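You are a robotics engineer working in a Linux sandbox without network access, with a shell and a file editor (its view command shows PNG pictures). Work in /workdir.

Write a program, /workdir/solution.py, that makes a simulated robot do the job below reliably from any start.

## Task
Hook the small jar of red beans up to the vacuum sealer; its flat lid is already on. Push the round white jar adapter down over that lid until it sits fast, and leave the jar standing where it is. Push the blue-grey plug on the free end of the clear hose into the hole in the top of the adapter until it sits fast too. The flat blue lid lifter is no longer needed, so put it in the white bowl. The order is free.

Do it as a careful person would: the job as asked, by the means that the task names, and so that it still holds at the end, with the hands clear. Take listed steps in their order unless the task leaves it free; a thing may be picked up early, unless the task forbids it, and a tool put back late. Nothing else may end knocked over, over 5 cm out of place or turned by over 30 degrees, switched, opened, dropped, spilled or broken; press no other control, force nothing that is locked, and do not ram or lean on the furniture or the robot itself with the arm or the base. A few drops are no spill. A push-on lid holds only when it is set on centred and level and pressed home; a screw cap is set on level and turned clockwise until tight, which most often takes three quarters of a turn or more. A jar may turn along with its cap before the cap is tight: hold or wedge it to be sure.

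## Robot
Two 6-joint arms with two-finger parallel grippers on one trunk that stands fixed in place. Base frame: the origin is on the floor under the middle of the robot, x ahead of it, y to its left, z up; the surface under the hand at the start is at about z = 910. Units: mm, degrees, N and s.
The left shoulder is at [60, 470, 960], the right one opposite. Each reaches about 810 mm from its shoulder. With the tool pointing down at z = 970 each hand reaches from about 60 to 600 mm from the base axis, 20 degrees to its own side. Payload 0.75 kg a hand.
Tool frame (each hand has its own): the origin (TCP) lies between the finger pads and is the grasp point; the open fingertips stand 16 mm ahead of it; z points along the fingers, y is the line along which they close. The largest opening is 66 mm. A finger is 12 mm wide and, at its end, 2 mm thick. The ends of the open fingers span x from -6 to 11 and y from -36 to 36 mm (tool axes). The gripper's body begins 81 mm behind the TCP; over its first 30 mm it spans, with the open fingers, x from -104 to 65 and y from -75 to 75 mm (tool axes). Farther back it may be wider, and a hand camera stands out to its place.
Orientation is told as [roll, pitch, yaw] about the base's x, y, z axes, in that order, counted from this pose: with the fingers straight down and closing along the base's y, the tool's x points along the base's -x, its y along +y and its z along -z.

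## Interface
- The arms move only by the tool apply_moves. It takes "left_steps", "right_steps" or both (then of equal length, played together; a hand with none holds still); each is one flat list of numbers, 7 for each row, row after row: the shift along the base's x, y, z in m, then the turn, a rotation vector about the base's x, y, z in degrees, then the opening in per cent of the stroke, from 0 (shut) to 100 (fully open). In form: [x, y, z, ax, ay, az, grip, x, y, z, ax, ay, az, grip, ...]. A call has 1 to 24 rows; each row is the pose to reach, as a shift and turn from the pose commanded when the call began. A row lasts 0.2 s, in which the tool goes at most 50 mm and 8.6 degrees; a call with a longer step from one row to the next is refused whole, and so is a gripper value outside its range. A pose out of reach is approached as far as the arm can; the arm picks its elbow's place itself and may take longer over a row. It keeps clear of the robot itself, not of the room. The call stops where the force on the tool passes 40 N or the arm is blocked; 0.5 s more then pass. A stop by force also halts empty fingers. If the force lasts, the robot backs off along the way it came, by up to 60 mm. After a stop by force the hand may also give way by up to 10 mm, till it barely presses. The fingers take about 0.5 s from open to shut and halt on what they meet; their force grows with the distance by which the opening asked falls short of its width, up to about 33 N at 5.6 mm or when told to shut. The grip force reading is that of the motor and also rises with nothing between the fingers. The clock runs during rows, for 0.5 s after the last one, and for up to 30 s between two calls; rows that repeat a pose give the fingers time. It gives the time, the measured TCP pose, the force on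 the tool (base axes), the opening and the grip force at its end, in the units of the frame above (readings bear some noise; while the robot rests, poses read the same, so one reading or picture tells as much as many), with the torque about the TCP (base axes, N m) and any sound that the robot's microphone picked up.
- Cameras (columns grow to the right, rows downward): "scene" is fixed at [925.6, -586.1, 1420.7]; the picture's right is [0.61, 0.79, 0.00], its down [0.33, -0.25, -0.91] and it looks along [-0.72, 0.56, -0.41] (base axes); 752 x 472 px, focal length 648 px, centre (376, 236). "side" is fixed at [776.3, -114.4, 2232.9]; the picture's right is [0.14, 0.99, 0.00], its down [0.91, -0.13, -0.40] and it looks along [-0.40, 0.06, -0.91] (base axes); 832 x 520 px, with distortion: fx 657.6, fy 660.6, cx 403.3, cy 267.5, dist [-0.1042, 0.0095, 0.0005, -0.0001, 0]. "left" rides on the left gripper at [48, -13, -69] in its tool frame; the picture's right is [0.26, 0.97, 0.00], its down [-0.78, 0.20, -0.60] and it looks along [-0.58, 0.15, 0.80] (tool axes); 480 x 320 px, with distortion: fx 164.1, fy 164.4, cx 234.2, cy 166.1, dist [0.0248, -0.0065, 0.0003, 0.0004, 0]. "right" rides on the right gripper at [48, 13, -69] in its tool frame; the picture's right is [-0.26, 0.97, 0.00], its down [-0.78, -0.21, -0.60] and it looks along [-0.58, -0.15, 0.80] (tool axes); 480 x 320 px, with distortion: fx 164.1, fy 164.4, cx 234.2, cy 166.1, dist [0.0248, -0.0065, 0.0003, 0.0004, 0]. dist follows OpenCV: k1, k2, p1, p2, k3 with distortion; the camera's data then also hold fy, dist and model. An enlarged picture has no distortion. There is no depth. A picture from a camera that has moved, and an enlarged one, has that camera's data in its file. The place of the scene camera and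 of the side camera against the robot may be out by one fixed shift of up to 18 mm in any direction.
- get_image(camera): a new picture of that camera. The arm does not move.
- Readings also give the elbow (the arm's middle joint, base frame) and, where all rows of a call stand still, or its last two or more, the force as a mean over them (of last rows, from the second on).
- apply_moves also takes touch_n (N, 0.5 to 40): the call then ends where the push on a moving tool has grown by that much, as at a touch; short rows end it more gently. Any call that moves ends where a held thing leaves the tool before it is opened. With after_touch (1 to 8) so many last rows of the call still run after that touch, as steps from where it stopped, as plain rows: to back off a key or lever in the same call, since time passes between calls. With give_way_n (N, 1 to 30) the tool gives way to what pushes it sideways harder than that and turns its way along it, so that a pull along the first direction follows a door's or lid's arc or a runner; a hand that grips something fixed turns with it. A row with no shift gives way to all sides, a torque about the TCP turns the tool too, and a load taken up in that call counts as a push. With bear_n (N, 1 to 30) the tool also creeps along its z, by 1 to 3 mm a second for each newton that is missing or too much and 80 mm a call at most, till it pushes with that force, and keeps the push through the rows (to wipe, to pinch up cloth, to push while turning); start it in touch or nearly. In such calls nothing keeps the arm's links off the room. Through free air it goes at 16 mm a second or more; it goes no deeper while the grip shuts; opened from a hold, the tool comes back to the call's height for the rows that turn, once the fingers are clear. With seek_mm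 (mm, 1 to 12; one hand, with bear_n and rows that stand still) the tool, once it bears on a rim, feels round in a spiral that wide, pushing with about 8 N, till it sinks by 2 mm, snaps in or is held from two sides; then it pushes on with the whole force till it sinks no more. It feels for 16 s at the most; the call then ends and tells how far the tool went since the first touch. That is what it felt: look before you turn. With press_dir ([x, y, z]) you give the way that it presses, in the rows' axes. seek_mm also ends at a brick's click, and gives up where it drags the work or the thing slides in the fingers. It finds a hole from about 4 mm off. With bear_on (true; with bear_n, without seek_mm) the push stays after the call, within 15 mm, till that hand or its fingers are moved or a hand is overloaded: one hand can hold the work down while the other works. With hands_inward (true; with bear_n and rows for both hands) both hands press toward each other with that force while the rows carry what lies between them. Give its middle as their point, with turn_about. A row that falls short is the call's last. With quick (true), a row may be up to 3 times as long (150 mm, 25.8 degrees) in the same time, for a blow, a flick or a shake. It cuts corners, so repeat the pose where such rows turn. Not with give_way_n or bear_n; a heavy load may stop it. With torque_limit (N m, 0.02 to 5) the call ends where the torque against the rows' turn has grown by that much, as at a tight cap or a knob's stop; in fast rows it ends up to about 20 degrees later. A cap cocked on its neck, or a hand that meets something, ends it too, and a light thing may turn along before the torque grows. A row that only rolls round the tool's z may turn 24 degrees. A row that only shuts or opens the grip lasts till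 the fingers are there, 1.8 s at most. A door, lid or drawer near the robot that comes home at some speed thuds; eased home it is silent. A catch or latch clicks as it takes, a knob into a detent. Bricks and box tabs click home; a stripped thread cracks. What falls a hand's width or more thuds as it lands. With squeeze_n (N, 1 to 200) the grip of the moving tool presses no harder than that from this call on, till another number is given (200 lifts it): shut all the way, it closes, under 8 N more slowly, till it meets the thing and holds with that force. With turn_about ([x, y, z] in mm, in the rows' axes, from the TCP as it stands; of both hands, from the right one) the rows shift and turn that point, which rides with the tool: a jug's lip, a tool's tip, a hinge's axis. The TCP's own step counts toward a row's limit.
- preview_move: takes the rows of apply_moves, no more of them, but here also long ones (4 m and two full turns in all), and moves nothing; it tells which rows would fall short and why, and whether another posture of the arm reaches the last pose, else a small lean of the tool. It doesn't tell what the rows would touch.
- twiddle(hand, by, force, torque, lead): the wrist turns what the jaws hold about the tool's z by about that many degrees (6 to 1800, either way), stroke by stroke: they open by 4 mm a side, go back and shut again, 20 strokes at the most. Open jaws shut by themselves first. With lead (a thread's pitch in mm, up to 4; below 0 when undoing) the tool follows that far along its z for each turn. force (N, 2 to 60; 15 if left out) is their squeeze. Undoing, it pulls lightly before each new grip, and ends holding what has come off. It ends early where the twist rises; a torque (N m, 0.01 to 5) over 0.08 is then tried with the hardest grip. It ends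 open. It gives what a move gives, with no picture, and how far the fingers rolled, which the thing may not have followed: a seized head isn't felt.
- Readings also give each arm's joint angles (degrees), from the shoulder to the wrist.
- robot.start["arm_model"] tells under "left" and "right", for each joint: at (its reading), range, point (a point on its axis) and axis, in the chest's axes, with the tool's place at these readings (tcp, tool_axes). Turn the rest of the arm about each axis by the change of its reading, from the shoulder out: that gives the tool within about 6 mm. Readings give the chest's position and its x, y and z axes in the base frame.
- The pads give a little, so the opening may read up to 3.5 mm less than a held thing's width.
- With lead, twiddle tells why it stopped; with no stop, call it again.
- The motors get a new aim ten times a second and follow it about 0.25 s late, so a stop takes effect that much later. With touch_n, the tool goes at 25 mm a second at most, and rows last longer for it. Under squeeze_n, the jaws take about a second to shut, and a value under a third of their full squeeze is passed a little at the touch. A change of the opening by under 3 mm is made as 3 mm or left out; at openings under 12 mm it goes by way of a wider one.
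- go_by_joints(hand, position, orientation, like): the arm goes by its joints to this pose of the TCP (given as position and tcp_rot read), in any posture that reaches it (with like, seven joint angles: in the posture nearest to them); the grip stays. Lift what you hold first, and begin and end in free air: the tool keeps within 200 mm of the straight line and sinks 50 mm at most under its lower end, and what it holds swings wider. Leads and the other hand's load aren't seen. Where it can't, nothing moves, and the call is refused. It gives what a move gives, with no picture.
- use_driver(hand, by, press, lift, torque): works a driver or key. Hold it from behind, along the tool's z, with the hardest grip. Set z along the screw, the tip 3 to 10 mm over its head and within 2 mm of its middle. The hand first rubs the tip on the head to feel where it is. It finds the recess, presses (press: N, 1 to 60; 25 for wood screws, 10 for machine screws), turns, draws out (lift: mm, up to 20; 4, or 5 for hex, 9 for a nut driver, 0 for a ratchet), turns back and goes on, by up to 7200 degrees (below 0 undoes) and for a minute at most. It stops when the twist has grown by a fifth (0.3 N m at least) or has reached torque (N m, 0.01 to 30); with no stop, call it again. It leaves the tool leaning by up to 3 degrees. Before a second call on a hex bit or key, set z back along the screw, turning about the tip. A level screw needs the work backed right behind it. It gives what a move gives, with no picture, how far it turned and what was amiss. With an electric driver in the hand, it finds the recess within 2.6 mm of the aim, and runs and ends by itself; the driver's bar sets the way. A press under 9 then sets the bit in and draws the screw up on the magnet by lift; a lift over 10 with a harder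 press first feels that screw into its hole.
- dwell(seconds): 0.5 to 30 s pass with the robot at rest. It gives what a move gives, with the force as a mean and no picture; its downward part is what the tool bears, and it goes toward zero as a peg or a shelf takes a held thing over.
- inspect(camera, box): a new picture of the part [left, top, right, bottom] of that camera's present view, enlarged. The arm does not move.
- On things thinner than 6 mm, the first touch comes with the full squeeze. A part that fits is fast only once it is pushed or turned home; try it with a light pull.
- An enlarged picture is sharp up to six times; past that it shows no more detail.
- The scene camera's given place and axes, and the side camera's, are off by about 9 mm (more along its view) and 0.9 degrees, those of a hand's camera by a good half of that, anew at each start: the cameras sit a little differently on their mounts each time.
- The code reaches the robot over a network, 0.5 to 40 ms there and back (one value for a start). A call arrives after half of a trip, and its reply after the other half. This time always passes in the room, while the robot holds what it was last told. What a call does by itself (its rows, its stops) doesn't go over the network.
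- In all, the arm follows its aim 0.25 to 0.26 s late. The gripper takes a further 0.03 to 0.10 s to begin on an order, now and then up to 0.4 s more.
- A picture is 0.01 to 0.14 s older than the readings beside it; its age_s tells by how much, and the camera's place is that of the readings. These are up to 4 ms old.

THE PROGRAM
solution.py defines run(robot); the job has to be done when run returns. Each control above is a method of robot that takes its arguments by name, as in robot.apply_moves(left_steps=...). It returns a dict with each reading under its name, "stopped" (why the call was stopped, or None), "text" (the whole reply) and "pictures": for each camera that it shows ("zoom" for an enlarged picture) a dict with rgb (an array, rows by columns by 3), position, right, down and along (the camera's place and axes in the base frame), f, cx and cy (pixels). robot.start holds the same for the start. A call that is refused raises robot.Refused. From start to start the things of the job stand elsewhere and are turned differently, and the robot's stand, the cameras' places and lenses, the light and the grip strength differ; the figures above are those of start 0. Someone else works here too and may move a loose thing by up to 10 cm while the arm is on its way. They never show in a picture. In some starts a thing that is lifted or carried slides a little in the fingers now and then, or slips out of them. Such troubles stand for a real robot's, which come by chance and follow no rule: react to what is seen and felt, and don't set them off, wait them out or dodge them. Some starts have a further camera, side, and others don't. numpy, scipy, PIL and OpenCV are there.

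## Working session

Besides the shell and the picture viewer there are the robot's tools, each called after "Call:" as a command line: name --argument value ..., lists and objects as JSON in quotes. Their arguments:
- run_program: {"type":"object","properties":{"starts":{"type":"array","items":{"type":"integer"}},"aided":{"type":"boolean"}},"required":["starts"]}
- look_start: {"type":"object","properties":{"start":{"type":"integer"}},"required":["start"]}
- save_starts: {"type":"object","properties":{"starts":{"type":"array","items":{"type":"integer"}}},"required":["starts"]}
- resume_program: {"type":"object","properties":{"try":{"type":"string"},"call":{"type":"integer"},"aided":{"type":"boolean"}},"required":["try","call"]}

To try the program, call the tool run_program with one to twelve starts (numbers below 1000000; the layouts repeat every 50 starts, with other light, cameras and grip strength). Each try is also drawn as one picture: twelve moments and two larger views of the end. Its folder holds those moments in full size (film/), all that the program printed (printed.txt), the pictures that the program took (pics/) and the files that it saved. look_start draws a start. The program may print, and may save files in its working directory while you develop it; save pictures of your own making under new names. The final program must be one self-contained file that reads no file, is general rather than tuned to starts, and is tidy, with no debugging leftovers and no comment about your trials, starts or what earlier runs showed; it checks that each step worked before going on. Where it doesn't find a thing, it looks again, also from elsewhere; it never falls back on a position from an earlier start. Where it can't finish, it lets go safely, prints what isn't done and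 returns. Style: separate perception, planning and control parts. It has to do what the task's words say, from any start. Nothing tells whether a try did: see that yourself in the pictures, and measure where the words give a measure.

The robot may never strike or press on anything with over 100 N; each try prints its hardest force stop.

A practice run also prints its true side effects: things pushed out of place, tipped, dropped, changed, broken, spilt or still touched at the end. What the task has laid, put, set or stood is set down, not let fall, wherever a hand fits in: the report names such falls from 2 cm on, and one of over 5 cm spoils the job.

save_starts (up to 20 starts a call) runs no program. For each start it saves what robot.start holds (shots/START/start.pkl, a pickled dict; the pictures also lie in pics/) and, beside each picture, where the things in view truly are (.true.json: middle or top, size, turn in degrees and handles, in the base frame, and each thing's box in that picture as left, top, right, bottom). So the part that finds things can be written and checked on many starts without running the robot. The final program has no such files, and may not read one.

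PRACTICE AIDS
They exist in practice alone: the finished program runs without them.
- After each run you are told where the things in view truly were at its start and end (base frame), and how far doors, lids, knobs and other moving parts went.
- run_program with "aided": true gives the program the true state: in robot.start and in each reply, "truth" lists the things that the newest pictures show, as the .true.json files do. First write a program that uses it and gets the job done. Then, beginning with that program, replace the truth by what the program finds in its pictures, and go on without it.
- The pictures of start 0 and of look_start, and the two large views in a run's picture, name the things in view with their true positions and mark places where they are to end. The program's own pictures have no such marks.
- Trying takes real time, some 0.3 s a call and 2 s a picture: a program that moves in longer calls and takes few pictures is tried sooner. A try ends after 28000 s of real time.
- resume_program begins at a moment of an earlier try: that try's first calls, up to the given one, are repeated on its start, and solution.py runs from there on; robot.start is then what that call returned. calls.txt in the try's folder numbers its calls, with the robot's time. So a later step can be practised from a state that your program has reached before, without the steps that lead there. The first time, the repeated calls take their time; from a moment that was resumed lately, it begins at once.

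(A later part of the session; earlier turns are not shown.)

Call:
run_program --starts '[22,16,13,24,11,27]' --aided true

```text
start 22: the program ran to its end; ended at 344 s after 205 calls; force stops 0; side effects: none; picture: runs/023_start22/film.png
truly, at the start (base frame, mm): sealed bean jar middle [355.0, 42.0, 971.0], turned -73.0 degrees; jar sealer adapter middle [497.0, 45.0, 936.0], turned 161.0 degrees; lid lifter middle [463.0, -86.0, 919.0], turned 161.0 degrees; used dish top [303.0, -263.0, 918.0], turned -153.0 degrees; sealed bean jar lid middle [355.0, 42.0, 1032.0], turned -143.0 degrees; used dish middle [303.0, -263.0, 944.0], turned -153.0 degrees; grey hose plug middle [442.0, 289.0, 916.0], turned -78.0 degrees; clear hose middle [609.0, 240.0, 956.0]
truly, at the end (base frame, mm): sealed bean jar middle [355.0, 41.0, 971.0], turned -73.0 degrees; jar sealer adapter middle [355.0, 41.0, 1044.0], turned 161.0 degrees; lid lifter middle [304.0, -263.0, 956.0], turned 161.0 degrees; used dish top [303.0, -263.0, 918.0], turned -153.0 degrees; used dish middle [303.0, -263.0, 944.0], turned -153.0 degrees; spare jar lid middle [545.0, -435.0, 912.0], turned -50.0 degrees; empty pint jar middle [590.0, -650.0, 971.0], turned -80.0 degrees; clear hose middle [546.0, 145.0, 1069.0]; kitchen scale tare button middle [464.0, 775.0, 929.0], slid to -0.0 (shut 0.0, open 2.0); grey hose plug middle [356.0, 42.0, 1077.0], turned 73.0 degrees
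truly, parts that move: kitchen scale tare button slides from 0 (shut) to 2 (open) mm: -0 at the start, -0 to -0 on the way, -0 at the end; top right unit drawer slides from 0 (shut) to 475 (open) mm: 0 at the start, 0 to 0 on the way, 0 at the end; sealer lid turns from 0 (shut) to 100 (open) degrees: -0 at the start, -0 to -0 on the way, -0 at the end; vacuum button slides from 0 (shut) to 2 (open) mm: -0 at the start, -0 to -0 on the way, -0 at the end; sealer lock lever turns from 0 (shut) to 75 (open) degrees: 0 at the start, 0 to 0 on the way, -0 at the end; seal button slides from 0 (shut) to 2 (open) mm: -0 at the start, -0 to -0 on the way, -0 at the end; stop button slides from 0 (shut) to 2 (open) mm: -0 at the start, -0 to -0 on the way, -0 at the end; second right unit drawer slides from 0 (shut) to 475 (open) mm: 0 at the start, 0 to 0 on the way, 0 at the end
205  344s END cpu 82

start 16: the program ran to its end; ended at 433 s after 271 calls; force stops 0; side effects: none; picture: runs/023_start16/film.png
truly, at the start (base frame, mm): sealed bean jar middle [381.0, 70.0, 971.0], turned -86.0 degrees; jar sealer adapter middle [437.0, -52.0, 936.0], turned 157.0 degrees; lid lifter middle [258.0, -12.0, 919.0], turned 92.0 degrees; used dish top [313.0, -282.0, 918.0], turned 159.0 degrees; sealed bean jar lid middle [381.0, 70.0, 1032.0], turned -156.0 degrees; used dish middle [313.0, -282.0, 944.0], turned 159.0 degrees; grey hose plug middle [442.0, 239.0, 916.0], turned -78.0 degrees; clear hose middle [609.0, 190.0, 956.0]
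truly, at the end (base frame, mm): sealed bean jar middle [382.0, 69.0, 971.0], turned -85.0 degrees; jar sealer adapter middle [382.0, 69.0, 1044.0], turned 146.0 degrees; lid lifter middle [314.0, -283.0, 956.0], turned 92.0 degrees; used dish top [313.0, -282.0, 918.0], turned 159.0 degrees; used dish middle [313.0, -282.0, 944.0], turned 159.0 degrees; spare jar lid middle [545.0, -485.0, 912.0], turned -50.0 degrees; kitchen scale tare button middle [464.0, 725.0, 929.0], slid to -0.0 (shut 0.0, open 2.0); empty pint jar middle [590.0, -700.0, 971.0], turned -80.0 degrees; grey hose plug middle [382.0, 70.0, 1077.0], turned 75.0 degrees; dehydrator timer dial middle [661.0, 675.0, 1020.0], turned to 0.0 degrees (shut 0.0, open 270.0); clear hose middle [566.0, 137.0, 1067.0]; sealed bean jar lid middle [382.0, 69.0, 1032.0], turned -153.0 degrees
truly, parts that move: kitchen scale tare button slides from 0 (shut) to 2 (open) mm: -0 at the start, -0 to -0 on the way, -0 at the end; dehydrator timer dial turns from 0 (shut) to 270 (open) degrees: 0 at the start, 0 to 0 on the way, 0 at the end; top right unit drawer slides from 0 (shut) to 475 (open) mm: 0 at the start, 0 to 0 on the way, 0 at the end; sealer lock lever turns from 0 (shut) to 75 (open) degrees: 0 at the start, 0 to 0 on the way, -0 at the end; sealer lid turns from 0 (shut) to 100 (open) degrees: -0 at the start, -0 to -0 on the way, -0 at the end; seal button slides from 0 (shut) to 2 (open) mm: -0 at the start, -0 to -0 on the way, -0 at the end; vacuum button slides from 0 (shut) to 2 (open) mm: -0 at the start, -0 to -0 on the way, -0 at the end; right middle cupboard door turns from 0 (shut) to 108 (open) degrees: 0 at the start, 0 to 0 on the way, 0 at the end
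271  433s END cpu 98

start 13: the program ran to its end; ended at 840 s after 595 calls; force stops 1, the hardest at 40 N; side effects: none; picture: runs/023_start13/film.png
truly, at the start (base frame, mm): sealed bean jar middle [547.0, 276.0, 971.0], turned -105.0 degrees; jar sealer adapter middle [501.0, 148.0, 936.0], turned -84.0 degrees; lid lifter middle [303.0, 120.0, 919.0], turned -78.0 degrees; used dish top [511.0, -150.0, 918.0], turned -111.0 degrees; empty pint jar middle [640.0, -550.0, 971.0], turned -80.0 degrees; bent used jar lid middle [575.0, -628.0, 914.0], turned 110.0 degrees; spare jar lid middle [595.0, -335.0, 912.0], turned -50.0 degrees; top right unit drawer middle [507.0, -405.0, 781.0], slid to 0.0 (shut 0.0, open 475.0); used dish middle [511.0, -150.0, 944.0], turned -111.0 degrees; kitchen scale tare button middle [514.0, 875.0, 929.0], slid to -0.0 (shut 0.0, open 2.0)
truly, at the end (base frame, mm): sealed bean jar middle [542.0, 277.0, 971.0], turned -105.0 degrees; jar sealer adapter middle [542.0, 277.0, 1044.0], turned -79.0 degrees; lid lifter middle [510.0, -149.0, 956.0], turned -108.0 degrees; used dish top [512.0, -150.0, 918.0], turned -111.0 degrees; grey hose plug middle [541.0, 278.0, 1077.0], turned 100.0 degrees; empty pint jar middle [640.0, -550.0, 971.0], turned -80.0 degrees; bent used jar lid middle [575.0, -628.0, 914.0], turned 110.0 degrees; spare jar lid middle [595.0, -335.0, 912.0], turned -50.0 degrees; clear hose middle [679.0, 315.0, 1045.0]; used dish middle [512.0, -150.0, 944.0], turned -111.0 degrees; top right unit drawer middle [507.0, -405.0, 781.0], slid to 0.0 (shut 0.0, open 475.0)
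truly, parts that move: top right unit drawer slides from 0 (shut) to 475 (open) mm: 0 at the start, 0 to 0 on the way, 0 at the end; kitchen scale tare button slides from 0 (shut) to 2 (open) mm: -0 at the start, -0 to -0 on the way, -0 at the end; sealer lock lever turns from 0 (shut) to 75 (open) degrees: 0 at the start, 0 to 0 on the way, -0 at the end; sealer lid turns from 0 (shut) to 100 (open) degrees: -0 at the start, -0 to -0 on the way, -0 at the end; vacuum button slides from 0 (shut) to 2 (open) mm: -0 at the start, -0 to -0 on the way, -0 at the end; right middle cupboard door turns from 0 (shut) to 108 (open) degrees: 0 at the start, 0 to 0 on the way, 0 at the end; stop button slides from 0 (shut) to 2 (open) mm: -0 at the start, -0 to -0 on the way, -0 at the end; seal button slides from 0 (shut) to 2 (open) mm: -0 at the start, -0 to -0 on the way, -0 at the end
Trouble: the plug did not go into its seat
595  840s END cpu 133

start 24: the program ran to its end; ended at 784 s after 764 calls; force stops 0; side effects: hose grey is still touched; picture: runs/023_start24/film.png
truly, at the start (base frame, mm): sealed bean jar middle [333.0, 158.0, 971.0], turned -120.0 degrees; jar sealer adapter middle [399.0, -85.0, 936.0], turned -138.0 degrees; lid lifter middle [319.0, 52.0, 919.0], turned 18.0 degrees; used dish top [327.0, -271.0, 918.0], turned -16.0 degrees; sealed bean jar lid middle [333.0, 158.0, 1032.0], turned 170.0 degrees; used dish middle [327.0, -271.0, 944.0], turned -16.0 degrees; grey hose plug middle [442.0, 289.0, 916.0], turned -78.0 degrees; clear hose middle [609.0, 240.0, 956.0]
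truly, at the end (base frame, mm): sealed bean jar middle [333.0, 158.0, 971.0], turned -120.0 degrees; jar sealer adapter middle [333.0, 158.0, 1044.0], turned -163.0 degrees; lid lifter middle [328.0, -270.0, 956.0], turned 18.0 degrees; used dish top [329.0, -270.0, 918.0], turned -16.0 degrees; grey hose plug middle [327.0, 169.0, 1232.0], turned -161.0 degrees; sealed bean jar lid middle [333.0, 158.0, 1032.0], turned 171.0 degrees; clear hose middle [519.0, 199.0, 1108.0]; used dish middle [329.0, -270.0, 944.0], turned -16.0 degrees; spare jar lid middle [545.0, -435.0, 912.0], turned -50.0 degrees; empty pint jar middle [590.0, -650.0, 971.0], turned -80.0 degrees; bent used jar lid middle [525.0, -728.0, 914.0], turned 110.0 degrees
truly, parts that move: kitchen scale tare button slides from 0 (shut) to 2 (open) mm: -0 at the start, -0 to -0 on the way, -0 at the end; top right unit drawer slides from 0 (shut) to 475 (open) mm: 0 at the start, 0 to 0 on the way, 0 at the end; sealer lock lever turns from 0 (shut) to 75 (open) degrees: 0 at the start, 0 to 0 on the way, -0 at the end; sealer lid turns from 0 (shut) to 100 (open) degrees: -0 at the start, -0 to -0 on the way, -0 at the end; right middle cupboard door turns from 0 (shut) to 108 (open) degrees: 0 at the start, 0 to 0 on the way, 0 at the end; second right unit drawer slides from 0 (shut) to 475 (open) mm: 0 at the start, 0 to 0 on the way, 0 at the end; stop button slides from 0 (shut) to 2 (open) mm: -0 at the start, -0 to -0 on the way, -0 at the end; seal button slides from 0 (shut) to 2 (open) mm: -0 at the start, -0 to -0 on the way, -0 at the end
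Trouble: the left arm was stopped in row 7 (left hand): the held thing left the tool; the commanded pose is now the measured one
Trouble: the plug did not go into its seat
Trouble: there is no room to set the plug down
Trouble: there is no room to set the plug down
Trouble: there is no room to set the plug down
Trouble: there is no room to set the plug down
Trouble: there is no room to set the plug down
Not done: the plug is not in its place
764  784s END cpu 242

start 11: the program ran to its end; ended at 501 s after 328 calls; force stops 0; side effects: none; picture: runs/023_start11/film.png
truly, at the start (base frame, mm): sealed bean jar middle [388.0, 136.0, 971.0], turned -20.0 degrees; jar sealer adapter middle [518.0, 84.0, 936.0], turned -166.0 degrees; lid lifter middle [363.0, 17.0, 919.0], turned 13.0 degrees; used dish top [407.0, -258.0, 918.0], turned -28.0 degrees; sealed bean jar lid middle [388.0, 136.0, 1032.0], turned -90.0 degrees; used dish middle [407.0, -258.0, 944.0], turned -28.0 degrees; grey hose plug middle [492.0, 289.0, 916.0], turned -78.0 degrees; clear hose middle [659.0, 240.0, 956.0]
truly, at the end (base frame, mm): sealed bean jar middle [388.0, 136.0, 971.0], turned -20.0 degrees; jar sealer adapter middle [388.0, 136.0, 1044.0], turned -143.0 degrees; lid lifter middle [407.0, -257.0, 956.0], turned 13.0 degrees; used dish top [408.0, -257.0, 918.0], turned -28.0 degrees; used dish middle [408.0, -257.0, 944.0], turned -28.0 degrees; grey hose plug middle [389.0, 136.0, 1077.0], turned 85.0 degrees; sealed bean jar lid middle [388.0, 136.0, 1032.0], turned -88.0 degrees; spare jar lid middle [595.0, -435.0, 912.0], turned -50.0 degrees; clear hose middle [590.0, 195.0, 1070.0]; empty pint jar middle [640.0, -650.0, 971.0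], turned -80.0 degrees; top right unit drawer middle [507.0, -505.0, 781.0], slid to 0.0 (shut 0.0, open 475.0); kitchen scale tare button middle [514.0, 775.0, 929.0], slid to -0.0 (shut 0.0, open 2.0); bent used jar lid middle [575.0, -728.0, 914.0], turned 110.0 degrees
truly, parts that move: kitchen scale tare button slides from 0 (shut) to 2 (open) mm: -0 at the start, -0 to -0 on the way, -0 at the end; top right unit drawer slides from 0 (shut) to 475 (open) mm: 0 at the start, 0 to 0 on the way, 0 at the end; sealer lid turns from 0 (shut) to 100 (open) degrees: -0 at the start, -0 to -0 on the way, -0 at the end; sealer lock lever turns from 0 (shut) to 75 (open) degrees: 0 at the start, 0 to 0 on the way, 0 at the end; vacuum button slides from 0 (shut) to 2 (open) mm: -0 at the start, -0 to -0 on the way, -0 at the end; seal button slides from 0 (shut) to 2 (open) mm: -0 at the start, -0 to -0 on the way, -0 at the end; right middle cupboard door turns from 0 (shut) to 108 (open) degrees: 0 at the start, 0 to 0 on the way, 0 at the end; second right unit drawer slides from 0 (shut) to 475 (open) mm: 0 at the start, 0 to 0 on the way, 0 at the end
Trouble: the left arm was stopped in row 4 (left hand): the held thing left the tool; the commanded pose is now the measured one
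328  501s END cpu 112

start 27: the program ran to its end; ended at 494 s after 265 calls; force stops 0; side effects: none; picture: runs/023_start27/film.png
truly, at the start (base frame, mm): sealed bean jar middle [338.0, 191.0, 971.0], turned 18.0 degrees; jar sealer adapter middle [443.0, 61.0, 936.0], turned -165.0 degrees; lid lifter middle [283.0, -104.0, 919.0], turned 86.0 degrees; used dish top [468.0, -119.0, 918.0], turned -141.0 degrees; sealed bean jar lid middle [338.0, 191.0, 1032.0], turned -52.0 degrees; grey hose plug middle [442.0, 389.0, 916.0], turned -78.0 degrees; empty pint jar middle [590.0, -550.0, 971.0], turned -80.0 degrees; bent used jar lid middle [525.0, -628.0, 914.0], turned 110.0 degrees; spare jar lid middle [545.0, -335.0, 912.0], turned -50.0 degrees; clear hose middle [609.0, 340.0, 956.0]; used dish middle [468.0, -119.0, 944.0], turned -141.0 degrees; top right unit drawer middle [457.0, -405.0, 781.0], slid to 0.0 (shut 0.0, open 475.0); vacuum sealer plug middle [680.0, -688.0, 1052.0], turned 180.0 degrees
truly, at the end (base frame, mm): sealed bean jar middle [340.0, 191.0, 971.0], turned 17.0 degrees; jar sealer adapter middle [340.0, 191.0, 1044.0], turned -170.0 degrees; lid lifter middle [464.0, -123.0, 956.0], turned 55.0 degrees; used dish top [464.0, -122.0, 918.0], turned -140.0 degrees; grey hose plug middle [340.0, 192.0, 1077.0], turned 83.0 degrees; clear hose middle [540.0, 272.0, 1069.0]; sealed bean jar lid middle [340.0, 191.0, 1032.0], turned -51.0 degrees; empty pint jar middle [590.0, -550.0, 971.0], turned -80.0 degrees; bent used jar lid middle [525.0, -628.0, 914.0], turned 110.0 degrees; spare jar lid middle [545.0, -335.0, 912.0], turned -50.0 degrees; vacuum sealer plug middle [680.0, -688.0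, 1052.0], turned 180.0 degrees; used dish middle [464.0, -122.0, 944.0], turned -140.0 degrees; screw band middle [685.0, 522.0, 919.0], turned -90.0 degrees; dial middle [705.0, -560.0, 958.0], turned to 0.0 degrees (shut 0.0, open 355.0)
truly, parts that move: top right unit drawer slides from 0 (shut) to 475 (open) mm: 0 at the start, 0 to 0 on the way, 0 at the end; sealer lock lever turns from 0 (shut) to 75 (open) degrees: 0 at the start, 0 to 0 on the way, -0 at the end; stop button slides from 0 (shut) to 2 (open) mm: -0 at the start, -0 to -0 on the way, -0 at the end; dial turns from 0 (shut) to 355 (open) degrees: 0 at the start, 0 to 0 on the way, 0 at the end; sealer lid turns from 0 (shut) to 100 (open) degrees: -0 at the start, -0 to -0 on the way, -0 at the end; vacuum button slides from 0 (shut) to 2 (open) mm: -0 at the start, -0 to -0 on the way, -0 at the end; seal button slides from 0 (shut) to 2 (open) mm: -0 at the start, -0 to -0 on the way, -0 at the end
265  494s END cpu 142
```

```bash
cd /workdir && cat tools/d.sh; wc -l runs/023_start24/dbg.txt runs/023_start13/dbg.txt; grep -n "take plug\|TROUBLE" runs/023_start24/dbg.txt | cut -c1-200; grep -n "take plug\|TROUBLE" runs/023_start13/dbg.txt | cut -c1-200
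```

```text
#!/bin/sh
# d.sh RUN [from] [to]: short debug log
grep -v -E '^ *[0-9]+ +[0-9]+s {4,}(move|right|scene|left|side)' runs/$1/dbg.txt | awk -v a=${2:-0} -v b=${3:-99999} '$1>=a && $1<=b' | sed -E 's/ +/ /g' | cut -c1-${4:-150}
  748 runs/023_start24/dbg.txt
  507 runs/023_start13/dbg.txt
 1255 total
41:101  177s TROUBLE the left arm was stopped in row 7 (left hand): the held thing left the tool; the commanded pose is now the measured one
94:183  309s take plug left final True cost 0.8 [-19.  21.  95. -21.  56.  71.]
743:750  760s TROUBLE the plug did not go into its seat
744:756  774s TROUBLE there is no room to set the plug down
745:758  776s TROUBLE there is no room to set the plug down
746:760  779s TROUBLE there is no room to set the plug down
747:762  782s TROUBLE there is no room to set the plug down
169:203  263s take plug left final False cost 0.3 [  3.  29.  87. -33.  64. -82.]
180:232  306s take plug left final True cost 2.2 [ -15.   22.   90.    0.   68. -138.]
437:473  633s TROUBLE the plug did not go into its seat
446:501  687s take plug left final False cost 0.6 [ -2.  13. 112. -52.  41.  90.]
457:527  722s take plug left final True cost 4.4 [ -27.   18.   96.   12.   61. -155.]
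```

```bash
cd /workdir && cat src/p5_ctrl.py
```

```text
# ---------------------------------------------------------------------- control

class Link:
    """The robot's calls, with the newest readings kept at hand.

    A hand truly stands at a slant to its reading, which stays about the same in the plane of its arm."""

    def __init__(self, robot):
        self.robot = robot
        self.first_pictures = robot.start["pictures"]
        self.readings = dict(robot.start)
        self.snaps = 0
        self.slants_seen = {side: [] for side in SHOULDERS}
        self.slants = {side: np.zeros(3) for side in SHOULDERS}

    def call(self, name, **arguments):
        try:
            reply = getattr(self.robot, name)(**arguments)
        except self.robot.Refused as refusal:
            raise Trouble(f"{name} was refused: {refusal}") from refusal
        self.readings.update(reply)
        self.snaps += any(line.startswith("heard") and "snap" in line for line in reply["text"].splitlines())
        return reply

    def reading(self, side):
        axes = Rotation.from_euler("xyz", self.readings[f"{side}_tcp_rot"], degrees=True).as_matrix()
        return Pose(self.readings[f"{side}_position"], axes @ FINGERS_DOWN)

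    def tool(self, side):
        read = self.reading(side)
        return read.moved(0, arm_plane(side, read) @ self.slants[side])

    def as_read(self, side, tool):
        read = tool
        for _ in range(4):
            read = tool.moved(0, -arm_plane(side, read) @ self.slants[side])
        return read

    def level_by(self, side, axis):
        """Learns the hand's slant from an upright thing that its camera sees with this axis."""
        rest = turn_vector(turn_between(axis, UP)) @ arm_plane(side, self.reading(side))
        self.slants_seen[side].append(self.slants[side] + rest)
        self.slants[side] = np.median(self.slants_seen[side], axis=0)
        dbg('slant', side, self.slants[side])  #dbg

    def opening(self, side):
        return self.readings[f"{side}_opening"]


def steps_between(start, end, longest, widest):
    """Poses on the straight way from start to end, at most these mm and degrees apart."""
    shift, rotation = end.p - start.p, turn_vector(end.R @ start.R.T)
    count = int(np.ceil(max(norm(shift) / longest, norm(rotation) / widest, 1)))
    return [start.moved(shift * k / count, rotation * k / count) for k in range(1, count + 1)]


def way_through(poses, longest, widest):
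    return [step for start, end in zip(poses, poses[1:]) for step in steps_between(start, end, longest, widest)]


class Arm:
    """One arm. Its joints stick until their aim leads them by some play, which the moves make up for."""

    PLAY = np.array([0.12, 0.88, 0.48, 0.2, 0.2, 0.2])
    MOST_ROWS = 24

    def __init__(self, link, side):
        self.link, self.side = link, side
        self.lead = np.zeros(6)
        self.grip = WIDE_OPEN
        self.load, self.hold = None, None

    @property
    def pose(self):
        return self.link.tool(self.side)

    def is_empty(self):
        return self.link.opening(self.side) < 3

    def load_poses(self, doubt):
        """Where the load should be and, if there is much doubt, how it may have swung between the pads."""
        point = GRIPS[self.load].point
        angles = (0, -12, 12, -24, 24, -38, 38) if doubt > 9 else (0,)
        return [self.pose * tool_with(point, self.hold.at(point), about_y(angle) @ self.hold.R) for angle in angles]

    def send(self, rows, **options):
        """Plays rows of (shift, turn); tells why the call was stopped, if it was."""
        steps = [float(value) for shift, rotation in rows
                 for value in (*(shift / 1000), *rotation, 100 * self.grip / WIDE_OPEN)]
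        stopped = self.link.call("apply_moves", **{f"{self.side}_steps": steps}, **options)["stopped"]
        if stopped:
            self.lead = np.zeros(6)
        return stopped

    def stay(self, count, **options):
        return self.send([(np.zeros(3), np.zeros(3))] * count, **options)

    def follow(self, poses, pace=30.0):
        start = self.link.reading(self.side)
        joints, lead, aims = joints_of(self.side, start), self.lead, [start]
        for pose in way_through([start, *(self.link.as_read(self.side, pose) for pose in poses)], pace, 6.0):
            step = joints_of(self.side, pose) - joints
            joints = joints + step
            lead = np.where(step > 0.04, np.maximum(lead, 0.92 * self.PLAY),
                            np.where(step < -0.04, np.minimum(lead, -0.92 * self.PLAY), lead))
            aims.append(tool_of(self.side, joints + lead - self.lead))
        aims = [start, *way_through(aims, 48.0, 8.3), aims[-1]]
        for first in range(0, len(aims) - 1, self.MOST_ROWS):
            base, *part = aims[first:first + self.MOST_ROWS + 1]
            stopped = self.send([(aim.p - base.p, turn_vector(aim.R @ base.R.T)) for aim in part])
            if stopped:
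                raise Trouble(f"the {self.side} arm was {stopped}")
        self.lead = np.clip(lead + joints - joints_of(self.side, self.link.reading(self.side)), -self.PLAY, self.PLAY)
        if self.load and self.is_empty():
            raise Trouble(f"the {self.load.name} slipped out of the fingers")

    def reach(self, goal, tolerance=1.5, tries=3, pace=20.0):
        """Goes straight to the goal through free air and makes up for what it falls short."""
        for _ in range(tries):
            if norm(self.pose.p - goal.p) < tolerance and norm(turn_vector(self.pose.R @ goal.R.T)) < 1.0:
                break
            self.follow([goal], pace)
            if norm(self.pose.p - goal.p) > 30:
                raise Trouble(f"the {self.side} arm fell short of its aim")

    def rise(self, height):
        """Goes straight up, first taking back whatever push the hand exerts."""
        start = self.pose
        for _ in range(4):
            self.follow([self.pose.moved((start.p[2] + height - self.pose.p[2]) * UP)], 12.0)
            if self.pose.p[2] > start.p[2] + 0.6 * height:
                break

    def set_grip(self, opening):
        if opening != self.grip or abs(self.link.opening(self.side) - opening) > 3:
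            self.grip = opening
            self.stay(3)
        if opening > 0:
            self.load = None

    def bear(self, force, rows=10):
        """Presses straight down with this force; tells whether the arm could."""
        stopped = self.stay(rows, bear_n=force, press_dir=[0, 0, -1])
        dbg('bear', force, self.pose.p, self.link.readings[self.side + '_ft_force'], 'snaps', self.link.snaps, stopped, truth_line())  #dbg
        self.lead = np.zeros(6)
        return not stopped

    def press(self, point):
        """Presses down harder and harder with this point of the tool until something snaps; tells if it did."""
        snaps = self.link.snaps
        if not self.bear(4):
            return self.link.snaps > snaps
        start = self.pose.at(point)
        for force in (8, 12, 16, 20, 23, 26, 30):
            if self.link.snaps > snaps:
                break
            self.ease_sideways(self.pose.at(point) - start)
            if not self.bear(force):
                break
        return self.link.snaps > snaps

    def ease_sideways(self, drift):
        """Takes back a sideways push, which would drag the work or stop the press early."""
        shift = 0.15 * flat(self.link.readings[f"{self.side}_ft_force"]) - flat(drift)
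        if norm(shift) > 1.5:
            self.send([(unit(shift) * min(norm(shift), 3), np.zeros(3))] * 2)
            dbg('ease', shift, self.link.readings[self.side + '_ft_force'])  #dbg


class Guide:
    """Steers the thing that an arm holds into its seat by what the witnesses see."""

    def __init__(self, arm, seat, base_pose):
        self.arm, self.seat, self.base_pose = arm, seat, base_pose
        self.place = Pose(base_pose.at(seat.frame.p))
        self.witnesses, self.doubt, self.aim = [], 33.0, np.zeros(3)

    def gap(self):
        """The thing's pose in the seat's frame, carried on from the last look by the arm's readings."""
        return self.place.inverse() * self.arm.pose * self.arm.hold

    def off_aim(self):
        return norm(flat(self.gap().p - self.aim))

    def ask(self, witness, doubt):
        solids = finger_solids(self.arm.link.opening(self.arm.side))
        gaps = [self.place.inverse() * pose for pose in self.arm.load_poses(doubt)]
        sighting = witness.report(gaps, doubt, [self.arm.hold.inverse().at(solid) for solid in solids])
        dbg_report(witness, sighting)  #dbg
        return sighting

    def muster(self, groups):
        """Takes on one group of cameras after another as witnesses until views from different sides agree."""
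        sightings = {}
        for cameras in groups:
            self.witnesses = [witness for witness in self.witnesses if witness.camera not in cameras]
            for camera in cameras:
                witness = Witness(camera, self.seat, self.base_pose, rides=camera.name == self.arm.side)
                if sighting := self.ask(witness, self.doubt):
                    self.witnesses.append(witness)
                    sightings[witness] = sighting
            agreed = {witness: sighting for witness, sighting in sightings.items()
                      if any(map(sighting.crosses, sightings.values()))}
            if any(witness in agreed for witness in self.witnesses):
                self.witnesses = [witness for witness in self.witnesses if witness in agreed]
                self.believe(agreed)
                return
        self.witnesses = self.witnesses[:1]
        if not self.witnesses:
            raise Trouble(f"the {self.seat.kind.name} and the {self.seat.base.name} were not both seen")
        self.believe({witness: sightings[witness] for witness in self.witnesses})

    def believe(self, sightings):
        """Corrects the hold and the seat's place by these witnesses' sightings."""
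        expected, paired = self.gap(), len(sightings) > 1
        gap = fuse([Sighting(expected, np.eye(6) * (self.doubt / 3) ** 2),
                    *(sighting.blurred(0.02) if paired else witness.rectified(sighting).blurred(0.004)
                      for witness, sighting in sightings.items())])
        if paired:
            for witness, sighting in sightings.items():
                witness.learn(sighting, gap)
        point = GRIPS[self.seat.kind].point
        held = tool_with(point, (self.arm.pose * self.arm.hold).at(point), gap.R)
        self.arm.hold, self.place = self.arm.pose.inverse() * held, Pose(held.p - gap.p)
        self.doubt = 4.0 if norm(gap.p - expected.p) < 4 else 8.0
        dbg_gap(self, gap)  #dbg

    def watch(self):
        for _ in range(2):
            sightings = {witness: self.ask(witness, self.doubt) for witness in self.witnesses}
            if any(sightings.values()):
                self.believe({witness: sighting for witness, sighting in sightings.items() if sighting})
                return
            self.doubt = 25.0
        raise Trouble(f"the {self.seat.kind.name} was lost from sight")

    def lined_up(self, tolerance):
        return self.off_aim() < tolerance and angle_between(self.gap().axis, UP) < 1.0 + tolerance

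    def move(self, height):
        gap = self.gap()
        tilted = angle_between(gap.axis, UP) > 0.8 and height > 4
        axes = turn_between(gap.axis, UP) @ gap.R if tilted else gap.R
        self.arm.follow([self.place * Pose(self.aim + height * UP, axes) * self.arm.hold.inverse()], 8.0)
        dbg('     move', height, self.gap().p, '%.1f' % angle_between(self.gap().axis, UP))  #dbg

    def settle(self, height, tolerance):
        """Moves to this height over the seat, again if the joints stuck or slipped past it."""
        for _ in range(3):
            self.move(height)
            if self.lined_up(tolerance) and abs(self.gap().p[2] - height) < 1.3 + tolerance:
                break

    def line_up(self, height):
        tolerance = self.seat.tolerance + (height - self.seat.stages[-1]) / 12
        for _ in range(4):
            self.settle(height, 0.7 * tolerance)
            self.watch()
            if self.lined_up(tolerance):
                break

    def enter(self):
        """Lowers the thing step by step; tells whether it got down and stayed in line."""
        slack, snaps = self.seat.slack, self.arm.link.snaps
        self.settle(2, self.seat.tolerance + 0.1)
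        for height in self.seat.entry:
            self.move(height)
            if self.arm.link.snaps > snaps:
                return True
            if self.gap().p[2] > height + slack + 1.5:
                return False
        self.watch()
        return self.gap().p[2] < self.seat.entry[-1] + slack + 1.5 and self.off_aim() < slack

    def entries(self):
        """Lines the thing up and enters it, yielding when it is in.

        If it catches, or more is asked for, it backs out and tries again, a little to one side after another."""
        for heading in (None, None, 90, 270, 0, 180, 45, 225):
            self.aim = np.zeros(3) if heading is None else 0.9 * level(heading)
            for height in self.seat.stages:
                self.line_up(height)
            if self.enter():
                yield
            self.arm.rise(self.seat.stages[0] - self.gap().p[2])
            self.doubt = 10.0
            self.watch()
        raise Trouble(f"the {self.seat.kind.name} did not go into its seat")
```

```bash
cd /workdir && cat src/p3_eyes.py
```

```text
# --------------------------------------------------------- perception: cameras

class Camera:
    """One of the robot's cameras. A hand's camera rides on that arm's tool."""

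    def __init__(self, link, name):
        self.link, self.name, self.on_hand = link, name, name in SHOULDERS
        self.lens = link.first_pictures[name]
        self.size = np.array(self.lens["rgb"].shape[1::-1])
        self.mount = self.carrier().inverse() * View.of(self.lens).pose
        self.correction, self.calibrated = Pose(), False

    def carrier(self):
        return self.link.tool(self.name) if self.on_hand else Pose()

    def pose(self):
        return self.carrier() * self.correction * self.mount

    def raw_pixels(self, points):
        local = self.pose().inverse().at(points)
        plane = np.clip(local[:, :2] / np.maximum(local[:, 2:], 1.0), -1.6, 1.6)
        k1, k2 = self.lens.get("dist", (0, 0))[:2]
        square = np.sum(plane ** 2, axis=1, keepdims=True)
        return self.lens["f"] * plane * (1 + k1 * square + k2 * square ** 2) + [self.lens["cx"], self.lens["cy"]]

    def enlarge(self, centre, half):
        centre = np.clip(centre, half, self.size - half)
        frame = [int(round(value)) for value in (*(centre - half), *(centre + half))]
        view = View.of(self.link.call("inspect", camera=self.name, box=frame)["pictures"]["zoom"])
        if self.on_hand:
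            view.pose = self.carrier() * self.correction * self.link.reading(self.name).inverse() * view.pose
        return view

    def without_fingers(self, view):
        if self.on_hand:
            for solid in finger_solids(self.link.opening(self.name)):
                view.cover(self.carrier().at(solid), 4)
        return view

    def overview(self):
        return self.without_fingers(self.enlarge(self.size / 2, self.size / 2))

    def zoom(self, points, margin):
        """An enlarged view of these points and margin mm round them, or None if they are out of sight."""
        middle = self.pose().inverse().at(points.mean(0))
        pixels = self.raw_pixels(points)
        low, high = pixels.min(0), pixels.max(0)
        if middle[2] < 20 or np.any(high < 0) or np.any(low > self.size):
            return None
        spare = margin * self.lens["f"] * norm(middle) / middle[2] ** 2
        low, high = np.maximum(low - spare, 0), np.minimum(high + spare, self.size)
        share = np.clip(np.max((high - low) / self.size), 1 / 6, 1)
        return self.without_fingers(self.enlarge((low + high) / 2, share * self.size / 2))

    def calibrate(self):
        """Finds how the camera sits on its mount from the look of the open fingers."""
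        tool = self.carrier()
        view = self.enlarge(self.size / 2, self.size * 0.28)
        fit = locate(view, fingers(self.link.opening(self.name)), [tool], [6, 6, 6, 0.4, 0.4, 0.4], 15, 18, tries=8)
        keep_fit(self, view, 'fingers', fingers(self.link.opening(self.name)), fit)  #dbg
        if fit.support > 0.7:
            self.correction, self.calibrated = fit.pose.inverse() * tool, True
        dbg('mount', self.name, self.correction.p, turn_vector(self.correction.R), fit.support)  #dbg

    def fit(self, view, kind, priors, doubt, tilt=4.0):
        """The thing's fit within about `doubt` mm of one of the priors, or None if it is not there."""
        if view is None:
            return None
        spin = 15.0 if kind.long else 0.01
        rise, deep = (min(doubt, 13), min(doubt, 24)) if self.on_hand else (doubt, 2 * doubt)
        fit = locate(view, kind.model, priors, [doubt, doubt, rise, tilt, tilt, spin], doubt, deep,
                     tries=14 + min(len(priors), 20) if self.on_hand and doubt > 12 else 5 + len(priors) // 10)
        keep_fit(self, view, kind.name, kind.model, fit)  #dbg
        return fit if fit.support > kind.least_support and fit.seen > 0.15 else None

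    def measure(self, kind, priors, doubt, tilt=4.0):
        view = self.zoom(np.concatenate([prior.at(kind.corners) for prior in priors]), doubt + 5)
        return self.fit(view, kind, priors, doubt, 2 * tilt if kind.long else tilt)

    def search(self, kind, known):
        """Fits of the thing anywhere on the table, the best first; `known` things are passed over."""
        view = self.overview()
        for other, pose in known.items():
            if other is not kind:
                view.cover(pose.at(other.corners), int(8 * view.f / max(view.depth(pose.p), 100)))
        fits = []
        for place in likely_places(view, kind, WORK_AREA, 4):
            fit = self.measure(kind, kind.resting(place), 35, 4 if self.on_hand else 1.5)
            if fit and fit.seen > 0.6:
                fits.append(fit)
                if fit.support > kind.least_support + 0.18:
                    break
        return sorted(fits, key=lambda fit: -fit.support)


# ------------------------------------------ perception: a held thing at its seat

class Seat:
    """Where a held thing goes on its base thing, and how deep it then sits.

    It is lined up within `tolerance` at each of the heights `stages`, then lowered through the heights
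    `entry`, from which it may stray by `slack`."""

    def __init__(self, kind, base, point, depth, stages, entry, tolerance, slack):
        self.kind, self.base, self.frame, self.depth = kind, base, Pose(point), depth
        self.stages, self.entry, self.tolerance, self.slack = stages, entry, tolerance, slack

    def home(self, base_pose):
        """The pose of the thing once it is in."""
        return Pose(base_pose.at(self.frame.p) - self.depth * UP)


SEATS = {
    ADAPTER: Seat(ADAPTER, JAR, [0, 0, 0], 16.0, stages=(62, 24, 6), entry=(0, -2, -5, -9, -13, -17),
                  tolerance=0.8, slack=4.5),
    PLUG: Seat(PLUG, CAPPED_JAR, HOLE.p, 7.7, stages=(35, 14, 5), entry=(0, -1.5), tolerance=0.7, slack=1.4),
}


def near_side(adapter, view):
    """Corners of the part of the adapter that hides what goes into its hole."""
    toward = unit(flat(adapter.inverse().at(view.pose.p)))
    ring = lathe([(21, RECESS_FLOOR), (21, KNOB_TOP), (30, 20)])
    return adapter.at(ring[ring @ toward > np.where(ring[:, 2] > RECESS_FLOOR, 16, 0)])


MODEL_SPREAD = np.diag([0.06, 0.06, 1.4, 0.2, 0.2, 0.2])


class Sighting:
    """A thing's pose in its seat's frame, with its covariance and the line of sight along which it was seen."""

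    def __init__(self, pose, spread, sight=np.zeros(3)):
        self.pose, self.spread, self.sight = pose, spread, sight

    def blurred(self, share):
        """The same, unsure of the distance by this share of it."""
        along = np.append(share * self.sight, np.zeros(3))
        return Sighting(self.pose, self.spread + np.outer(along, along), self.sight)

    def crosses(self, other):
        """Whether the two were seen from clearly different sides and agree."""
        apart = self.pose.p - other.pose.p
        spread = sum(sighting.blurred(0.02).spread[:3, :3] for sighting in (self, other)) + np.eye(3)
        return 15 < angle_between(self.sight, other.sight) < 165 and apart @ np.linalg.solve(spread, apart) < 12


class Witness:
    """A camera that watches a held thing come to its seat; it is at rest unless it rides with that thing."""

    def __init__(self, camera, seat, base_pose, rides):
        self.camera, self.seat, self.rides = camera, seat, rides
        self.base, self.known = Fit(base_pose), False
        self.overshoot = np.zeros(3)

    def report(self, gaps, doubt, fingers_at):
        """A sighting or None. `gaps` are the poses expected, `fingers_at` the fingers' solids in the thing's frame."""
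        kind, base = self.seat.kind, self.seat.base
        gaps = [gap.moved(self.overshoot) for gap in gaps]
        expected = self.base.pose * self.seat.frame * gaps[0]
        base_doubt = min(doubt, 8) if self.known else 30
        view = self.camera.zoom(np.concatenate([expected.at(kind.corners), self.base.pose.at(base.corners)]),
                                max(doubt, base_doubt) + 4)
        if view is None:
            return None
        if not self._fit_base(view.copy(), expected, base_doubt, fingers_at):
            return None
        seat = self.base.pose * self.seat.frame
        expected = seat * gaps[0]
        for solid in fingers_at if doubt < 6 else ():
            if view.depth(expected.at(solid[:4].mean(0))) < view.depth(expected.at(GRIPS[kind].point)) - 2:
                view.cover(expected.at(solid))
        if kind is PLUG:
            view.cover(near_side(self.base.pose, view), 1)
        fit = self.camera.fit(view, kind, [seat * gap for gap in gaps], doubt, tilt=2 + doubt / 3)
        if fit is None:
            return None
        return Sighting(seat.inverse() * fit.pose, fit.spread + self.base.spread + MODEL_SPREAD,
                        (fit.pose.p - view.pose.p) @ seat.R)

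    def learn(self, sighting, gap):
        """Notes by how much it misjudges the distance, given the gap found together with another witness."""
        along = unit(sighting.sight)
        self.overshoot = along * ((sighting.pose.p - gap.p) @ along)

    def rectified(self, sighting):
        return Sighting(sighting.pose.moved(-self.overshoot), sighting.spread, sighting.sight)

    def _fit_base(self, view, expected, doubt, fingers_at):
        """Tells whether the base is placed. A camera at rest keeps its last good fit while the base is hidden."""
        if self.known:
            for solid in (self.seat.kind.corners, *fingers_at):
                view.cover(expected.at(solid))
        fit = self.camera.fit(view, self.seat.base, [self.base.pose], doubt, 4 if self.camera.on_hand else 1)
        if fit and (fit.seen > 0.75 or self.rides or not self.known):
            self.base, self.known = fit, True
        return bool(fit) if self.rides else self.known


def fuse(sightings):
    """The pose on which the sightings agree; one that is far off counts little."""
    first = sightings[0].pose
    gaps = [np.append(each.pose.p - first.p, turn_vector(each.pose.R @ first.R.T)) for each in sightings]
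    sharpness = [np.linalg.inv(each.spread) for each in sightings]
    weights = np.ones(len(sightings))
    for _ in range(8):
        mean = np.linalg.solve(sum(w * s for w, s in zip(weights, sharpness)),
                               sum(w * s @ gap for w, s, gap in zip(weights, sharpness, gaps)))
        weights = [1 / (1 + (gap - mean) @ s @ (gap - mean) / 10) for s, gap in zip(sharpness, gaps)]
    return first.moved(mean[:3], mean[3:])
```

```bash
cd /workdir && sed -n '30,135p' runs/023_start24/dbg.txt | sed -E 's/ +/ /g' | cut -c1-190
```

```text
 79 146s slant right [-1.3 -3. 0. ]
 79 146s check right bowl [ 329.2 -268.8 945.4] err [0.2 1.2 1.4] tilt 0.0 sup 0.79 seen 0.87
 80 146s blue share [-0.15, -0.08, 0.6, 0.71, 0.74]
 81 150s take adapter left final True cost 0.0 [-66. 51. 48. 33. 48. -51.]
 86 160s standoff 110 adapter [390.5 -84.9 928.5] err [-8.5 0.1 -7.5] tilt 4.7 sup 0.73 seen 1.00
 89 163s standoff 45 adapter [395.1 -83.4 930.3] err [-3.9 1.6 -5.7] tilt 5.1 sup 0.76 seen 1.00
 93 167s standoff 16 adapter [397.4 -82.8 931.5] err [-1.6 2.2 -4.5] tilt 5.6 sup 0.74 seen 0.90
 96 169s standoff 16 adapter [396.8 -83. 931.8] err [-2.2 2. -4.2] tilt 5.0 sup 0.70 seen 0.83
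 98 172s miss [0.9 0.5 0.2]
 99 173s width 40.3
101 177s >> stopped in row 7 (left hand): the held thing left the tool; the commanded pose is now the measured one
101 177s TROUBLE the left arm was stopped in row 7 (left hand): the held thing left the tool; the commanded pose is now the measured one
108 188s glimpse adapter [403.4 -48.1 936. ] err [5.4 1.9 0. ] tilt 1.7 
110 188s glimpse jar [ 339.8 150.4 1033. ] err [ 6.8 -7.6 0. ] tilt 1.4 
112 188s glimpse plug [450.3 270.6 916.7] err [ 8.3 -18.4 0.7] head 97 pitch -2 roll -1 
114 200s slant right [-1.3 -2.3 0. ]
114 200s check right adapter [398.8 -51. 935.2] err [ 0.8 -1. -0.8] tilt 0.7 sup 0.91 seen 1.00
117 210s slant left [-1.3 0.9 0. ]
117 210s check left jar [ 323.8 158.5 1032.6] err [-9.2 0.5 -0.4] tilt 2.4 sup 0.81 seen 1.00
123 222s check left plug [435. 268.8 911. ] err [ -7. -20.2 -5. ] head 101 pitch 5 roll -2 sup 0.72 seen 1.00
123 222s take adapter left final True cost 0.0 [-53. 47. 49. -14. 54. 27.]
125 228s standoff 110 adapter [393.2 -49.2 936.3] err [-4.8 0.8 0.3] tilt 2.4 sup 0.83 seen 1.00
128 231s standoff 45 adapter [396.3 -47.9 936. ] err [-1.7 2.1 -0. ] tilt 2.5 sup 0.80 seen 1.00
131 233s standoff 16 adapter [397.3 -47.6 936.1] err [-0.7 2.4 0.1] tilt 2.5 sup 0.77 seen 0.94
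133 236s miss [ 1.8 2. -0.8]
134 237s width 41.0
136 242s carried adapter [-41. 6. 71. -19. 76. 34.]
137 242s hold adapter [5.2 0. 3.1] moved [0.3 0.1 2.2] turned [ 5.8 -1.9 -3.7] sup 0.56 seen 0.76
140 251s right [-10.4 -8.5 71.9] ax [3.6 2.2] sd [1.5 1.2 1.6] over [0. 0. 0.] jar 0.92/1.00 adapter 0.83/1.00
141 251s scene [-11.1 0.5 71.2] ax [3.9 3.3] sd [1.2 5.4 2.1] over [0. 0. 0.] jar 0.66/1.00 adapter 0.77/1.00
141 251s GAP [-9.2 -7.5 72.5] ax [3.8 2.9] true [-9.7 -6.3 72.7] tilt 5 F [6.7, -7.5, 1.6] op 41.4
142 256s move 62 [ 0.6 -0.1 62.3] 0.2
143 256s right [ 1.6 1.5 62.3] ax [0.7 0.6] sd [0.8 0.7 1.3] over [-1. -0.8 0.3] jar 0.95/1.00 adapter 0.77/1.00
144 256s scene [-1.2 8.1 60.9] ax [0.3 0.5] sd [0.7 3. 1.5] over [-1.9 7.9 -1.9] jar 0.81/1.00 adapter 0.81/1.00
144 256s GAP [ 0.5 0.6 62.7] ax [0.5 0.5] true [-0.2 0.8 62.7] tilt 0 F [12.9, -9.6, 8.8] op 41.4
145 259s move 24 [-0.3 -0.1 23.9] 0.8
146 259s right [ 0.2 0.6 23.7] ax [1. 0.4] sd [0.7 0.6 1.3] over [ 1.2 0.9 -0.4] jar 0.91/0.59 adapter 0.85/0.80
147 259s scene [-2.9 9.7 21.6] ax [0.6 0.4] sd [0.6 2.3 1.4] over [-1.7 7.5 -1.8] jar 0.80/1.00 adapter 0.78/0.99
147 259s GAP [-0.7 -0.1 24.2] ax [0.8 0.4] true [-1.4 -0.2 24.7] tilt 1 F [11.3, -9.8, 7.9] op 41.4
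148 262s move 6 [-1.1 0.3 6.5] 0.4
149 263s move 6 [ 0.7 -2. 8. ] 0.7
150 264s move 6 [-0.4 -0.3 5.3] 0.5
151 264s right [0.6 0.4 4.9] ax [-0. -0.] sd [0.7 0.6 1.3] over [ 0.8 0.7 -0.5] jar 0.96/0.21 adapter 0.86/0.80
152 264s scene [-2.7 8.6 3. ] ax [-0.4 0. ] sd [0.6 2.3 1.4] over [-2.2 9.7 -2.8] jar 0.92/0.21 adapter 0.77/0.98
152 264s GAP [-0.6 -0.5 5.6] ax [-0.2 0. ] true [-0.9 -0. 5.7] tilt 1 F [11.2, -11.7, 5.7] op 41.4
153 266s move 2 [-0.6 0.3 2.5] 0.2
154 267s move 0 [-0.4 0.2 -1.5] 0.3
155 268s move -2 [ 0.7 0.2 -1.2] 0.6
156 269s move -5 [ 0.3 0.4 -5.8] 0.5
157 270s move -9 [-0.3 -0.4 -7.9] 0.9
158 271s move -13 [ 0.1 -0.6 -14.5] 1.1
159 272s move -17 [ 0. -0.2 -13.8] 1.6
160 272s right [ 0.7 0.6 -14.4] ax [-0.6 1.2] sd [0.7 0.6 1.3] over [ 1.1 0.9 -0.8] jar 0.00/0.00 adapter 0.87/0.80
161 272s scene [ -2.2 8. -16. ] ax [-1.4 1.5] sd [0.6 2.3 1.4] over [-2. 9.1 -2.8] jar 0.00/0.00 adapter 0.79/0.99
161 272s GAP [ -0.3 -0.2 -13.5] ax [-1.1 1.3] true [ -0.5 -0.6 -14.3] tilt 2 F [11.0, -9.2, 6.4] op 41.4
164 277s adapter released ad[ 332 158 1042] t0
169 282s press look adapter [ 325.7 158. 1041.8] err [-6.3 0. -0.2] tilt 3.1 sup 0.77 seen 1.00
172 286s press look adapter [ 327.4 158.9 1041.1] err [-4.6 0.9 -0.9] tilt 3.5 sup 0.79 seen 0.86
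176 291s bear 4 [ 329.7 157.6 1080.3] [-4.0, 5.2, 2.6] snaps 0 None 
177 294s bear 8 [ 330. 157.4 1080.2] [5.3, -4.1, 23.0] snaps 0 None ad[ 333 158 1042] t0
178 296s bear 12 [ 329.8 157.6 1080.2] [2.5, -2.9, 19.2] snaps 0 None 
179 299s >> heard: snap
179 299s bear 16 [ 329.9 157.6 1080.2] [3.9, -4.4, 25.2] snaps 1 None 
181 301s adapter pressed ad[ 333 158 1044] t0
183 309s take plug left final True cost 0.8 [-19. 21. 95. -21. 56. 71.]
188 318s standoff 110 plug [441.3 271.6 916. ] err [ -0.7 -17.4 0. ] head 99 pitch 4 roll -6 sup 0.65 seen 1.00
192 323s standoff 45 plug [443.1 275.2 917.9] err [ 1.1 -13.8 1.9] head 101 pitch 0 roll 2 sup 0.48 seen 1.00
196 326s standoff 16 plug [443.8 277.4 918.1] err [ 1.8 -11.6 2.1] head 101 pitch -1 roll 1 sup 0.51 seen 1.00
200 332s bear 2 [445.1 284.8 932. ] [2.1, -0.4, 6.1] snaps 1 None 
200 332s miss [ 2.9 -2.7 -0.2]
201 333s width 16.2
204 342s carried plug [-77. 25. 74. 66. 101. 80.]
205 342s hold plug [ 7.7 0. 12. ] moved [-5.4 2.2 1.4] turned [ 3.8 28.7 2.7] sup 0.61 seen 0.67
206 346s carried plug [-69. 22. 60. 41. 102. 88.]
207 346s hold plug [ 2.2 0. 13.4] moved [-8.2 0.8 10.4] turned [ 2.3 13.6 -2.3] sup 0.49 seen 0.67
208 349s carried plug [-62. 19. 55. 27. 101. 103.]
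209 349s hold plug [-5.9 0. 23.9] moved [-4.3 0.9 4.3] turned [ -1.7 -10.9 5.6] sup 0.58 seen 0.86
212 358s right [-12.8 -0.3 61.5] ax [38.8 20.7] sd [4.3 4.7 2.7] over [0. 0. 0.] jar wit 0.92/1.00 plug 0.76/1.00
213 358s scene [-19.5 4.4 61.4] ax [37.5 12.3] sd [ 5. 22.6 4.9] over [0. 0. 0.] jar wit 0.81/1.00 plug 0.47/1.00
214 358s left [-6. -0.7 34.2] ax [-0.6 -0.3] sd [8.2 8.1 3.5] over [0. 0. 0.] jar wit 0.51/0.61 plug 0.73/0.51
214 358s GAP [-17.4 -4.7 62.6] ax [36. 19.6] true [-9.3 -2.7 73.7] tilt 137 F [0.9, -5.6, 6.9] op 16.2
215 365s move 35 [-6.3 2.6 49. ] 26.7
216 365s move 35 [-5.8 2.9 48.9] 26.4
217 366s move 35 [-5.8 2.9 48.8] 26.4
218 366s right [-3. 5.8 41. ] ax [20.6 14.3] sd [3. 2.9 1.8] over [ 4.3 4.4 -1.9] jar wit 0.90/1.00 plug 0.53/1.00
219 366s scene None jar wit 0.80/1.00 plug 0.39/1.00
219 366s GAP [-7. 1.8 43.7] ax [21. 14.1] true [-7.1 -1.8 64.8] tilt 156 F [1.5, 7.3, 11.8] op 16.2
220 368s move 35 [-6.8 1.9 43.2] 26.1
221 369s move 35 [-6.8 2. 43.2] 26.1
222 370s move 35 [-6.8 2. 43.1] 26.1
223 370s right [-3.4 7.6 47.4] ax [22.7 11.6] sd [2.8 2.7 1.6] over [ 4.3 4.4 -1.9] jar wit 0.90/1.00 plug 0.59/1.00
224 370s scene None jar wit 0.82/1.00 plug 0.43/1.00
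224 370s GAP [-7.2 3.5 48.3] ax [22.2 11.9] true [-7.6 -1. 64.8] tilt 156 F [1.1, 10.1, 10.6] op 16.2
225 372s move 35 [-7.2 3.5 48. ] 26.1
226 373s move 35 [-7.2 3.5 48. ] 26.1
227 374s move 35 [-7.2 3.5 47.9] 26.1
228 374s right [-6. 4.7 47.6] ax [22. 11.8] sd [2.9 2.9 1.7] over [ 4.3 4.4 -1.9] jar wit 0.91/1.00 plug 0.47/1.00
229 374s scene None jar wit 0.80/1.00 plug 0.37/1.00
229 374s GAP [-8.1 2.5 48.6] ax [21.9 11.5] true [-7.4 -0.9 63.7] tilt 156 F [0.3, 11.3, 7.5] op 16.2
230 376s move 35 [-8.3 2.4 48.5] 25.5
231 377s move 35 [-8.3 2.4 48.4] 25.5
232 377s move 35 [-8.3 2.4 48.4] 25.5
233 377s right [-4. 7.2 47.2] ax [23.2 9.8] sd [2.2 2.1 1.5] over [ 4.3 4.4 -1.9] jar wit 0.89/1.00 plug 0.54/1.00
234 377s scene [-15.7 10.4 47.5] ax [22.4 11.7] sd [0.9 3.9 1.5] over [-2.2 8.9 -1.8] jar wit 0.81/1.00 plug 0.49/1.00
234 377s GAP [-12.6 -1.1 49.9] ax [22.3 10.4] true [-7.6 -0.5 63.7] tilt 156 F [-0.9, 12.6, 6.9] op 16.2
235 379s move 14 [-12.6 -1.1 49.8] 25.4
```

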